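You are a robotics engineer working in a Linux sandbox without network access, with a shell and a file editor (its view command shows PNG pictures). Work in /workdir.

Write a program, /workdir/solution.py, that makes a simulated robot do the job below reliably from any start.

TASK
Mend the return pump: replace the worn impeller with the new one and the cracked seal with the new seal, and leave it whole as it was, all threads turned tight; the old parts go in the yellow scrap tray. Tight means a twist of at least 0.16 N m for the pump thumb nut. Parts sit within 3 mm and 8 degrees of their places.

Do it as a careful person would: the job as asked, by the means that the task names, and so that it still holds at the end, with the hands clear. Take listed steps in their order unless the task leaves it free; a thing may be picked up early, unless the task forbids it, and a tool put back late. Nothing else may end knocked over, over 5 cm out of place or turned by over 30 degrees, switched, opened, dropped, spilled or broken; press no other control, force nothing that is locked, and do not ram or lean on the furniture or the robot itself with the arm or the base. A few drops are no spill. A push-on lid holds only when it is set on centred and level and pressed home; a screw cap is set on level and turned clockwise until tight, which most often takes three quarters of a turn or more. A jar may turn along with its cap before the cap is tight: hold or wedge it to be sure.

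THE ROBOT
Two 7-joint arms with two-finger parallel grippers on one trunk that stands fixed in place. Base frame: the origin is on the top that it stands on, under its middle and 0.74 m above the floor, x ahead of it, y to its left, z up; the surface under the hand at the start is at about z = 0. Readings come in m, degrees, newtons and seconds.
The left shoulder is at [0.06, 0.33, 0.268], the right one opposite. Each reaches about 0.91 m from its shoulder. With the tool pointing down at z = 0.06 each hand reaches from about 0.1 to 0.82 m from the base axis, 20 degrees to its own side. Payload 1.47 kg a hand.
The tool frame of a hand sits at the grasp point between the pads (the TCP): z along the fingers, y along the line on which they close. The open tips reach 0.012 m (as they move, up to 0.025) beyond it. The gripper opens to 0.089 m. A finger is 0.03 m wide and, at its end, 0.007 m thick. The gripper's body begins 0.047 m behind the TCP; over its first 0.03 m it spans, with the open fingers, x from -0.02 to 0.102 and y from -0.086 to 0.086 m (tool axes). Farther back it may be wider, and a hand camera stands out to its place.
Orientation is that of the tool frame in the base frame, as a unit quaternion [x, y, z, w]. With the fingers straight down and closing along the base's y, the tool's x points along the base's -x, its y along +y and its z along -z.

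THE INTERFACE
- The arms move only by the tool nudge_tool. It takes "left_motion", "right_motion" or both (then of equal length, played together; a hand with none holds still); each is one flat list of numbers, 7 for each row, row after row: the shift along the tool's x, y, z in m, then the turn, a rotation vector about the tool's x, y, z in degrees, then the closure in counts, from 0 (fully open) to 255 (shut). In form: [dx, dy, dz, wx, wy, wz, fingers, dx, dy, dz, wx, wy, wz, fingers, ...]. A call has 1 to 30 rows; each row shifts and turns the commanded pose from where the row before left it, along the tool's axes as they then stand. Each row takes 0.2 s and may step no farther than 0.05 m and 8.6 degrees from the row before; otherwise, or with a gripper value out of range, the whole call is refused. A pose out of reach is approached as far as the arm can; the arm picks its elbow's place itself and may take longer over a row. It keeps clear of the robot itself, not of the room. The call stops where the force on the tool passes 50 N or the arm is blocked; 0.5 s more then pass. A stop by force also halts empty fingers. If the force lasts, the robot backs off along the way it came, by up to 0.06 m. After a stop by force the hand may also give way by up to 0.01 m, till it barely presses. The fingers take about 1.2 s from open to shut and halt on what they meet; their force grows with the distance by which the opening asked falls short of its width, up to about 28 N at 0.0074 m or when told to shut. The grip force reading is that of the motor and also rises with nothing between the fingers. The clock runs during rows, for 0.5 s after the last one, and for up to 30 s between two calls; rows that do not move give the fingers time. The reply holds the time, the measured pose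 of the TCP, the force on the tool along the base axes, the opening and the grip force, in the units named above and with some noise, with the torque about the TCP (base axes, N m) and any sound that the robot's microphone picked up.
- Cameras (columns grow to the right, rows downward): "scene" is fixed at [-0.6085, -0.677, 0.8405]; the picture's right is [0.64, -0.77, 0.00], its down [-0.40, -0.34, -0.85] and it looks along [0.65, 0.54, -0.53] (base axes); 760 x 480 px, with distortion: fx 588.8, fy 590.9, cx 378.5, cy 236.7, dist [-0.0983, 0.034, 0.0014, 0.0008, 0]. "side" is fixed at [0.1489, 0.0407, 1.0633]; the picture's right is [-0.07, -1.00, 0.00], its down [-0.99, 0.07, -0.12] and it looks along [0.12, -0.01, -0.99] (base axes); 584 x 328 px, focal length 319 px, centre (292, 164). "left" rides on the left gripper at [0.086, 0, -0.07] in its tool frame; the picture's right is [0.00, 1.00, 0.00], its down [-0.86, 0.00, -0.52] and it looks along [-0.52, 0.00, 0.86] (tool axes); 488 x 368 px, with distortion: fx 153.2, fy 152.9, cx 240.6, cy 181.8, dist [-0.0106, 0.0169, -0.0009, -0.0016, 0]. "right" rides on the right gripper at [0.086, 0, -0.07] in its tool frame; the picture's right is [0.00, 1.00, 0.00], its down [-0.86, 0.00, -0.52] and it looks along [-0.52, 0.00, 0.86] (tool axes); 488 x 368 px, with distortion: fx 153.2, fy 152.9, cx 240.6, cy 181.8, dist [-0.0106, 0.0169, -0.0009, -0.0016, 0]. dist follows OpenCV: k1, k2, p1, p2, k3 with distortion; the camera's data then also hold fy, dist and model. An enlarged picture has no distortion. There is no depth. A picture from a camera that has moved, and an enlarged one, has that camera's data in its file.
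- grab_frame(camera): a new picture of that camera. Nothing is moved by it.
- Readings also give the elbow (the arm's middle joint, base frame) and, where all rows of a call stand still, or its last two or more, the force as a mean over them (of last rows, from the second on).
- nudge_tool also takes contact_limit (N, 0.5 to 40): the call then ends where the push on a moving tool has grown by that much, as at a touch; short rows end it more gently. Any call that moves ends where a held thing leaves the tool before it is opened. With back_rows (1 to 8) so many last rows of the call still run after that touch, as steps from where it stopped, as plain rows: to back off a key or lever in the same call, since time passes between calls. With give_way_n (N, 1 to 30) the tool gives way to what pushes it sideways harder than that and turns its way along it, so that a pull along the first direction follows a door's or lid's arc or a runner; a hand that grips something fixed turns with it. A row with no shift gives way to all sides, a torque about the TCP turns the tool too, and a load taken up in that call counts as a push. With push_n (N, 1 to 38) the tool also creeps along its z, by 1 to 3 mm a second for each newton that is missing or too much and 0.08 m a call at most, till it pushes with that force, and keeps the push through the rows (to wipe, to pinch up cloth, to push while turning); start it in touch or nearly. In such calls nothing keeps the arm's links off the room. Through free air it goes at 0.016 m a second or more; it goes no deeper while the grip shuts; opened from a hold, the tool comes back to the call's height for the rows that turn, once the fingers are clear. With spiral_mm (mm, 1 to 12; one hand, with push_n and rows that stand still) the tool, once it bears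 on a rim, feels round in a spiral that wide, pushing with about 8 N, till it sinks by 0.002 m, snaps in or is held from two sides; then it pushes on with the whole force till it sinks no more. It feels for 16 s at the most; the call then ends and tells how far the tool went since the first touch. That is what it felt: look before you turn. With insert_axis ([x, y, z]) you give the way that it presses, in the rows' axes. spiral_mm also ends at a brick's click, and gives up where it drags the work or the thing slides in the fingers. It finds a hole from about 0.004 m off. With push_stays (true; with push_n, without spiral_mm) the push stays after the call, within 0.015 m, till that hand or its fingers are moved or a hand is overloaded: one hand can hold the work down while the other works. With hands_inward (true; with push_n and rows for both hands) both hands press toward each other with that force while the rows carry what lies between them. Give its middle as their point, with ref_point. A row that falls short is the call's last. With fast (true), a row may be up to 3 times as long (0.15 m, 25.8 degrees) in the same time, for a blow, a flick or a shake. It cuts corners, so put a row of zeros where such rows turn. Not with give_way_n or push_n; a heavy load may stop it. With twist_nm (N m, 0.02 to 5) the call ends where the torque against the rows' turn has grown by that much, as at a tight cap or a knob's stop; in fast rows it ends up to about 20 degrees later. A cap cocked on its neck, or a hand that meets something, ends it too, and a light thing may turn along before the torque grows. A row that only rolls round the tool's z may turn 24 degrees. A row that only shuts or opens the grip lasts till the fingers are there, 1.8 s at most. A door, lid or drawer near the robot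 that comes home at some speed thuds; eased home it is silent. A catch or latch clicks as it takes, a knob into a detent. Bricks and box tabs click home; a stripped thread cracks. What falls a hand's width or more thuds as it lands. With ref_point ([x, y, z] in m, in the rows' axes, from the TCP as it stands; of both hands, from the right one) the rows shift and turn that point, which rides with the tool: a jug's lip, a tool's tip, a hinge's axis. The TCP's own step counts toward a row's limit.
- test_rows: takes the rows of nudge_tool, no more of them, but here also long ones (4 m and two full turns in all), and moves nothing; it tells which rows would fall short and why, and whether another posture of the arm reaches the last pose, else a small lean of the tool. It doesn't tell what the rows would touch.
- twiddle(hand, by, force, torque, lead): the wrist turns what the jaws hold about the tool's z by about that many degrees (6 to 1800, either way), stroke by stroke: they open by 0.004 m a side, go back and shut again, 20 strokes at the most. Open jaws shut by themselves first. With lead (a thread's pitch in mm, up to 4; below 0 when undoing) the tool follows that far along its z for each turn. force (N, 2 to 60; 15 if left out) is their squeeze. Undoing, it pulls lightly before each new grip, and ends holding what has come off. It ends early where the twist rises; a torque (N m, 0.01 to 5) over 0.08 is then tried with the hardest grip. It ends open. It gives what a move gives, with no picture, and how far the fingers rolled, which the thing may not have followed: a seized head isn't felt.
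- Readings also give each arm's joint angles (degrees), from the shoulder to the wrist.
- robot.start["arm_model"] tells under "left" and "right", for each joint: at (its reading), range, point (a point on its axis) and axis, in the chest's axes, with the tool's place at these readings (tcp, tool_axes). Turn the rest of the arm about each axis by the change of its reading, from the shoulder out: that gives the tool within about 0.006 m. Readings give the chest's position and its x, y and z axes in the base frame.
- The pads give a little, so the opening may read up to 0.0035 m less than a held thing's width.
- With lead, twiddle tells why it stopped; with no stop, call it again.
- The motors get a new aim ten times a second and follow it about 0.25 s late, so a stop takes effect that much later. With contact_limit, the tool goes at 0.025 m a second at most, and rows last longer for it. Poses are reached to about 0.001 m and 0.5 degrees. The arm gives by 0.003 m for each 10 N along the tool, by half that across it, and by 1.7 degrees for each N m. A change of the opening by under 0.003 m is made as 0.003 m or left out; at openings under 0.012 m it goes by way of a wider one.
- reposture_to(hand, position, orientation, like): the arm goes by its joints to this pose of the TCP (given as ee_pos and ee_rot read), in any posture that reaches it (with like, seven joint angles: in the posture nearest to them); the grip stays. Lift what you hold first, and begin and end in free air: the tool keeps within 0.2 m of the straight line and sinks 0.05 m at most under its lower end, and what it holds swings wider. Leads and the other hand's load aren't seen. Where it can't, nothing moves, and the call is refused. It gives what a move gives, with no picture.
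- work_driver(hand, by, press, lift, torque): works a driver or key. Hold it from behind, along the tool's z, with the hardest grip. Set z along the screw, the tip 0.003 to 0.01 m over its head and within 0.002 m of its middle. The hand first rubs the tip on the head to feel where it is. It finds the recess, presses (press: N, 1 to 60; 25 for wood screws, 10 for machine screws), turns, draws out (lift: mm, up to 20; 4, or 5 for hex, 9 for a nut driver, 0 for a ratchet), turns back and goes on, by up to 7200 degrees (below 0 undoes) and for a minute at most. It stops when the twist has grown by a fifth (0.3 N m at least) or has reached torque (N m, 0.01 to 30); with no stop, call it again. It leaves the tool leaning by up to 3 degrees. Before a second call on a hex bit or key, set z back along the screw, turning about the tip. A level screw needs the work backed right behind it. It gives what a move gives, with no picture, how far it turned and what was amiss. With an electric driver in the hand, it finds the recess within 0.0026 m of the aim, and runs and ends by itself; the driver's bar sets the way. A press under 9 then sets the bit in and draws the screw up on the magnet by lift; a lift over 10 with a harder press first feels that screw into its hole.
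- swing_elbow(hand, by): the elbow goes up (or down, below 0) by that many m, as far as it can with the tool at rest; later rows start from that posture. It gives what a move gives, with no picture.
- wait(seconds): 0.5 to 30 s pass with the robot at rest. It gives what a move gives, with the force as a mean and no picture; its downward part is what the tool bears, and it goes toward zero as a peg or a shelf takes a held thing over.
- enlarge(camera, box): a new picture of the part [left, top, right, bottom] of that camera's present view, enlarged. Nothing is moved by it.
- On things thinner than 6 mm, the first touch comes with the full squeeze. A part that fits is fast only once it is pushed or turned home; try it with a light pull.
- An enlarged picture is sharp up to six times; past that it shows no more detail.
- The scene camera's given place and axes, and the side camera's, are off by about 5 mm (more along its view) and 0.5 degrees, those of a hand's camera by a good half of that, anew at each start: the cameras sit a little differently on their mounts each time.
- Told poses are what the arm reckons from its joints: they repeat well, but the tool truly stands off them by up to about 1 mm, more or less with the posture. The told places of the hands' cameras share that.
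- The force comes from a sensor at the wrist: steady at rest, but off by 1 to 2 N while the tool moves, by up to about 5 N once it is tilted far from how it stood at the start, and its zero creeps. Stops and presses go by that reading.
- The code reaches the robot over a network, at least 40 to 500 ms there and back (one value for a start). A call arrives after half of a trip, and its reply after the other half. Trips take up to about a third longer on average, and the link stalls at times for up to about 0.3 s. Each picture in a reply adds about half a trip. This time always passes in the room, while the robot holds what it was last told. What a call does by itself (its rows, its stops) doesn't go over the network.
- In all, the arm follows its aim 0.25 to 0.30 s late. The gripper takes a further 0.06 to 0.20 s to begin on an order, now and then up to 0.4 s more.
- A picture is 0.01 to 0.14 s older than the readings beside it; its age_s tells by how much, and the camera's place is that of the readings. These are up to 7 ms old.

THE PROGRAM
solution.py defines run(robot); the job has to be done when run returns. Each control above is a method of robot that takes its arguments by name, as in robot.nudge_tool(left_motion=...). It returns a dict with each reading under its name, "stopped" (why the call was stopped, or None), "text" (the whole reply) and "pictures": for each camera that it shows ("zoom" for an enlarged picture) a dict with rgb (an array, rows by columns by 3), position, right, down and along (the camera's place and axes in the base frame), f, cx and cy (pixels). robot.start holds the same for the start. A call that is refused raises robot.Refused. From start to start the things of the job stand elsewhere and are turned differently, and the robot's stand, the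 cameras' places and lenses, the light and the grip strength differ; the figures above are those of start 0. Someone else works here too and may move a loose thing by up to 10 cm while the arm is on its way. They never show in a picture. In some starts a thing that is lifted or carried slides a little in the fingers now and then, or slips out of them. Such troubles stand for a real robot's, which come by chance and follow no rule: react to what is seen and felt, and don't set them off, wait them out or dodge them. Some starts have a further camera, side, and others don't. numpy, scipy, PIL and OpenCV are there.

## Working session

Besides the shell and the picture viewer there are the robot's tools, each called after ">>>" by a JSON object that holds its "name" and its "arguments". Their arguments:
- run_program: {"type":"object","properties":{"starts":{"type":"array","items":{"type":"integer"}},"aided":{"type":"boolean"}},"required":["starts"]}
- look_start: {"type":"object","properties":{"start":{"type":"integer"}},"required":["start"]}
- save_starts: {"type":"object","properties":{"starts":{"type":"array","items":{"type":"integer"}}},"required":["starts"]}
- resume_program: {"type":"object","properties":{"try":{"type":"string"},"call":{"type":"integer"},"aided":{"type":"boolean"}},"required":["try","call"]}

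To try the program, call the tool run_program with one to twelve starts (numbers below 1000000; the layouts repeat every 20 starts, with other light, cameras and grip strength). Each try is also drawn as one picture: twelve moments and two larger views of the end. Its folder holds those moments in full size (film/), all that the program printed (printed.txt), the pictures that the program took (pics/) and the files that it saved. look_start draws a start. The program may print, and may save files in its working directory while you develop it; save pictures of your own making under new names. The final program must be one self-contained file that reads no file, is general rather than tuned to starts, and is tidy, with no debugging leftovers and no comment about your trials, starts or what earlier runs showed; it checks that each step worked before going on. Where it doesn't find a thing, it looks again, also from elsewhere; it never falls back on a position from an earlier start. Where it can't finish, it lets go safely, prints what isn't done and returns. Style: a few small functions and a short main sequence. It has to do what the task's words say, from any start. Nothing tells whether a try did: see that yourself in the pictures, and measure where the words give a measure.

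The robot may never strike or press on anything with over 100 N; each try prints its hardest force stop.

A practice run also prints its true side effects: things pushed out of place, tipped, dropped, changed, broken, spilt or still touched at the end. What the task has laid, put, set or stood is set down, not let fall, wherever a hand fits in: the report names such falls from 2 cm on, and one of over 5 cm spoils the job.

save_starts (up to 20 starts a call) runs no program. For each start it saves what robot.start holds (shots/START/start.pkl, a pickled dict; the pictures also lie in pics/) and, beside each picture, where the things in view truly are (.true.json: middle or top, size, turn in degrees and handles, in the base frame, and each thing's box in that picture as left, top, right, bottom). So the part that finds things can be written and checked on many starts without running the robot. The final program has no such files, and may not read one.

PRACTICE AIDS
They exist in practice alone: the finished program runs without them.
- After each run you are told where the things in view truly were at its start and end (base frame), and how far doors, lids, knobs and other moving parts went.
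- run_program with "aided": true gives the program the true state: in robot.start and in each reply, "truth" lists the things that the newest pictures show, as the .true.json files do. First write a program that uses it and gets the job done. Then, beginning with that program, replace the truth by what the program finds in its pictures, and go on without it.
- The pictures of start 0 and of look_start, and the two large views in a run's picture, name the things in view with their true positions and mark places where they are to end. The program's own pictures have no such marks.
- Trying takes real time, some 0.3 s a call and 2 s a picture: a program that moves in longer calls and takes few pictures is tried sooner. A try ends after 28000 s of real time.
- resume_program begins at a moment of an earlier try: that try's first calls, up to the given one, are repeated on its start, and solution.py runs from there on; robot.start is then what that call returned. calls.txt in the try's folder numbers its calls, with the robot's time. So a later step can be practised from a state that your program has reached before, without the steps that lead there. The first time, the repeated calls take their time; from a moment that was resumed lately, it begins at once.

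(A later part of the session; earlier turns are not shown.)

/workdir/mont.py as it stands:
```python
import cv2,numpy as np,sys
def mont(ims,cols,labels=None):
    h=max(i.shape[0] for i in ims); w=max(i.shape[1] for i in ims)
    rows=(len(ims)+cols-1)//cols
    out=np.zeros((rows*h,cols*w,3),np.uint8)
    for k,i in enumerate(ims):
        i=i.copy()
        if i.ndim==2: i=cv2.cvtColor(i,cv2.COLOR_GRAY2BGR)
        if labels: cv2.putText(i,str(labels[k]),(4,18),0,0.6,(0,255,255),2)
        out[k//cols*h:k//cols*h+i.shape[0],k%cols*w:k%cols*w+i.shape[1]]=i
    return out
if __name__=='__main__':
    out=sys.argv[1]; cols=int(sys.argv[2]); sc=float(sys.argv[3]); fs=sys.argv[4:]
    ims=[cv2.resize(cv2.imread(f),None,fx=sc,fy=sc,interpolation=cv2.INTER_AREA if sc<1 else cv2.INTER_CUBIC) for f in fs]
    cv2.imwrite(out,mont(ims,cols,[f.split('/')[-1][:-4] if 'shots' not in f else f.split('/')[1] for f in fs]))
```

View /workdir/runs/054_start253/film.png

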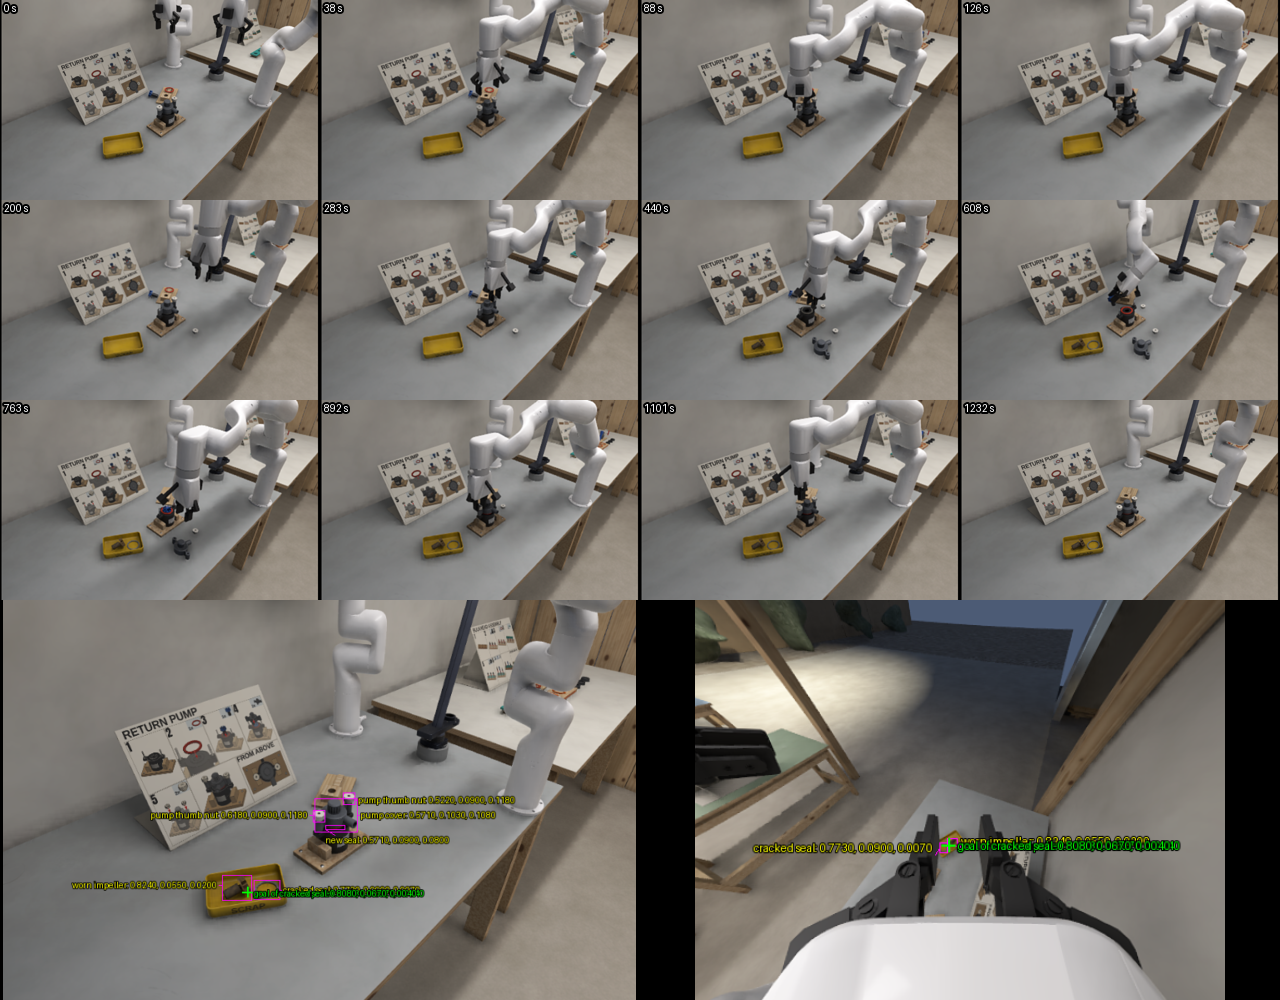

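```bash
cd /workdir && python3 mont.py v/tray054.png 2 1 runs/054_start250/pics/342_zoom.png runs/054_start258/pics/344_zoom.png && ls runs/054_start250/film runs/054_start258/film && for s in 250 251 252 253 254 255 256 257 258 259; do echo "== $s"; grep -iE "twiddle" runs/054_start$s/calls.txt | tail -4 | cut -c1-220; done
```

```text
runs/054_start250/film:
00_0s.png
01_52s.png
02_104s.png
03_166s.png
04_257s.png
05_397s.png
06_607s.png
07_750s.png
08_931s.png
09_1151s.png
10_1418s.png
11_1669s.png

runs/054_start258/film:
00_0s.png
01_40s.png
02_94s.png
03_134s.png
04_185s.png
05_288s.png
06_401s.png
07_612s.png
08_719s.png
09_845s.png
10_1042s.png
11_1198s.png
== 250
777 1597.5 s twiddle
778 1611.2 s twiddle
795 1644.8 s twiddle
796 1658.7 s twiddle
== 251
533 963.3 s twiddle
549 1002.5 s twiddle
566 1037.2 s twiddle
583 1077.3 s twiddle
== 252
721 1234.1 s twiddle
736 1265.4 s twiddle
737 1280.8 s twiddle
738 1294.9 s twiddle
== 253
640 1123.2 s twiddle
655 1155.6 s twiddle
670 1188.0 s twiddle
688 1224.8 s twiddle
== 254
722 1358.6 s twiddle
739 1385.8 s twiddle
740 1400.0 s twiddle
757 1435.7 s twiddle
== 255
632 1044.8 s twiddle
648 1076.4 s twiddle
664 1101.9 s twiddle
665 1116.2 s twiddle
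== 256
553 951.5 s twiddle
568 983.2 s twiddle
584 1018.2 s twiddle
601 1052.3 s twiddle
== 257
761 1252.3 s twiddle
778 1282.7 s twiddle
793 1312.5 s twiddle
811 1347.7 s twiddle
== 258
552 1076.3 s twiddle
567 1111.5 s twiddle
584 1148.1 s twiddle
600 1187.0 s twiddle
== 259
551 910.2 s twiddle
569 945.5 s twiddle
585 976.2 s twiddle
601 1011.2 s twiddle
```

View /workdir/v/tray054.png

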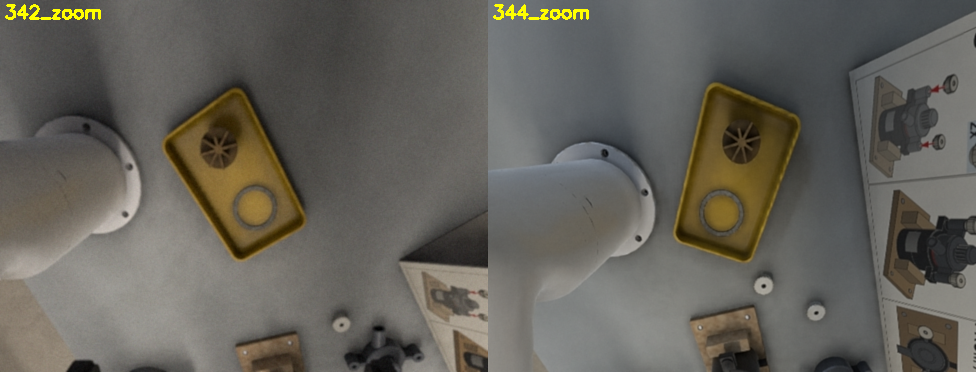

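```bash
cd /workdir && md5sum solution.py && python3 -m py_compile solution.py && echo compiles; grep -nE "open\(|pickle|imread|imwrite|np\.load|np\.save|truth|#D|TODO|debug|trial" solution.py; echo "--- imports"; grep -nE "^(import|from) " solution.py; echo "--- prints"; grep -n "print(" solution.py; echo "--- tightening"; grep -nE "twiddle|TIGHT" solution.py; echo; sed -n '/^def run(/,$p' solution.py
```

```text
d97b0e2a19fab18cdd12941a8c526610  solution.py
compiles
--- imports
2:from collections import namedtuple
3:from functools import cache
4:from itertools import islice, product
5:from operator import itemgetter
7:import cv2
8:import numpy as np
9:from scipy.ndimage import map_coordinates, maximum_filter1d
10:from scipy.optimize import least_squares
11:from scipy.spatial.transform import Rotation
--- prints
1373:        print("Trouble:", trouble)
1581:        print("Trouble:", trouble)
1596:    print("Not done: " + ", ".join(dict.fromkeys(step[0] for step in todo)) if todo else "The pump is mended.")
--- tightening
29:THREAD, THREAD_TURN, STROKE, TIGHT, FIRM = 0.006, 2160, 220, 0.2, 0.3
338:    def twiddle(self, degrees, **limits):
340:        self.reply = self.robot.twiddle(hand=self.side, by=degrees, force=60, lead=float(np.sign(degrees)), **limits)
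1423:            quick = not roll(arm, STROKE, twist_nm=TIGHT / 2) and turned + 2 * STROKE < THREAD_TURN
1424:        elif "torque asked" in arm.twiddle(STROKE, torque=TIGHT) and turned > THREAD_TURN:
1551:    tight = any("torque asked" in arm.twiddle(30, torque=torque) for torque in (FIRM, FIRM, FIRM, TIGHT))

def run(robot):
    bench = Bench(robot)
    todo, tries = steps(bench), 0
    while todo and tries < MOST_TRIES:
        if attempt(robot, todo[0][1], bench, todo[0][2]):
            todo, tries = todo[1:], 0
        else:
            tries += 1
            attempt(robot, back_off, bench)
    attempt(robot, bench.rest)
    print("Not done: " + ", ".join(dict.fromkeys(step[0] for step in todo)) if todo else "The pump is mended.")
```

```bash
cd /workdir && for s in 250 251 252 253 254 255 256 257 258 259; do echo "$s: $(grep -c 'Trouble' runs/054_start$s/printed.txt) troubles; $(tail -1 runs/054_start$s/printed.txt)"; done; for s in 240 241 242 243 244 245 246 247 248 249; do echo "$s: $(grep -c 'Trouble' runs/053_start$s/printed.txt) troubles; $(tail -1 runs/053_start$s/printed.txt)"; done
```

```text
250: 4 troubles; The pump is mended.
251: 0 troubles; The pump is mended.
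252: 3 troubles; The pump is mended.
253: 1 troubles; The pump is mended.
254: 2 troubles; The pump is mended.
255: 4 troubles; The pump is mended.
256: 0 troubles; The pump is mended.
257: 7 troubles; The pump is mended.
258: 0 troubles; The pump is mended.
259: 0 troubles; The pump is mended.
240: 1 troubles; The pump is mended.
241: 0 troubles; The pump is mended.
242: 0 troubles; The pump is mended.
243: 14 troubles; The pump is mended.
244: 0 troubles; The pump is mended.
245: 0 troubles; The pump is mended.
246: 0 troubles; The pump is mended.
247: 2 troubles; The pump is mended.
248: 1 troubles; The pump is mended.
249: 0 troubles; The pump is mended.
```

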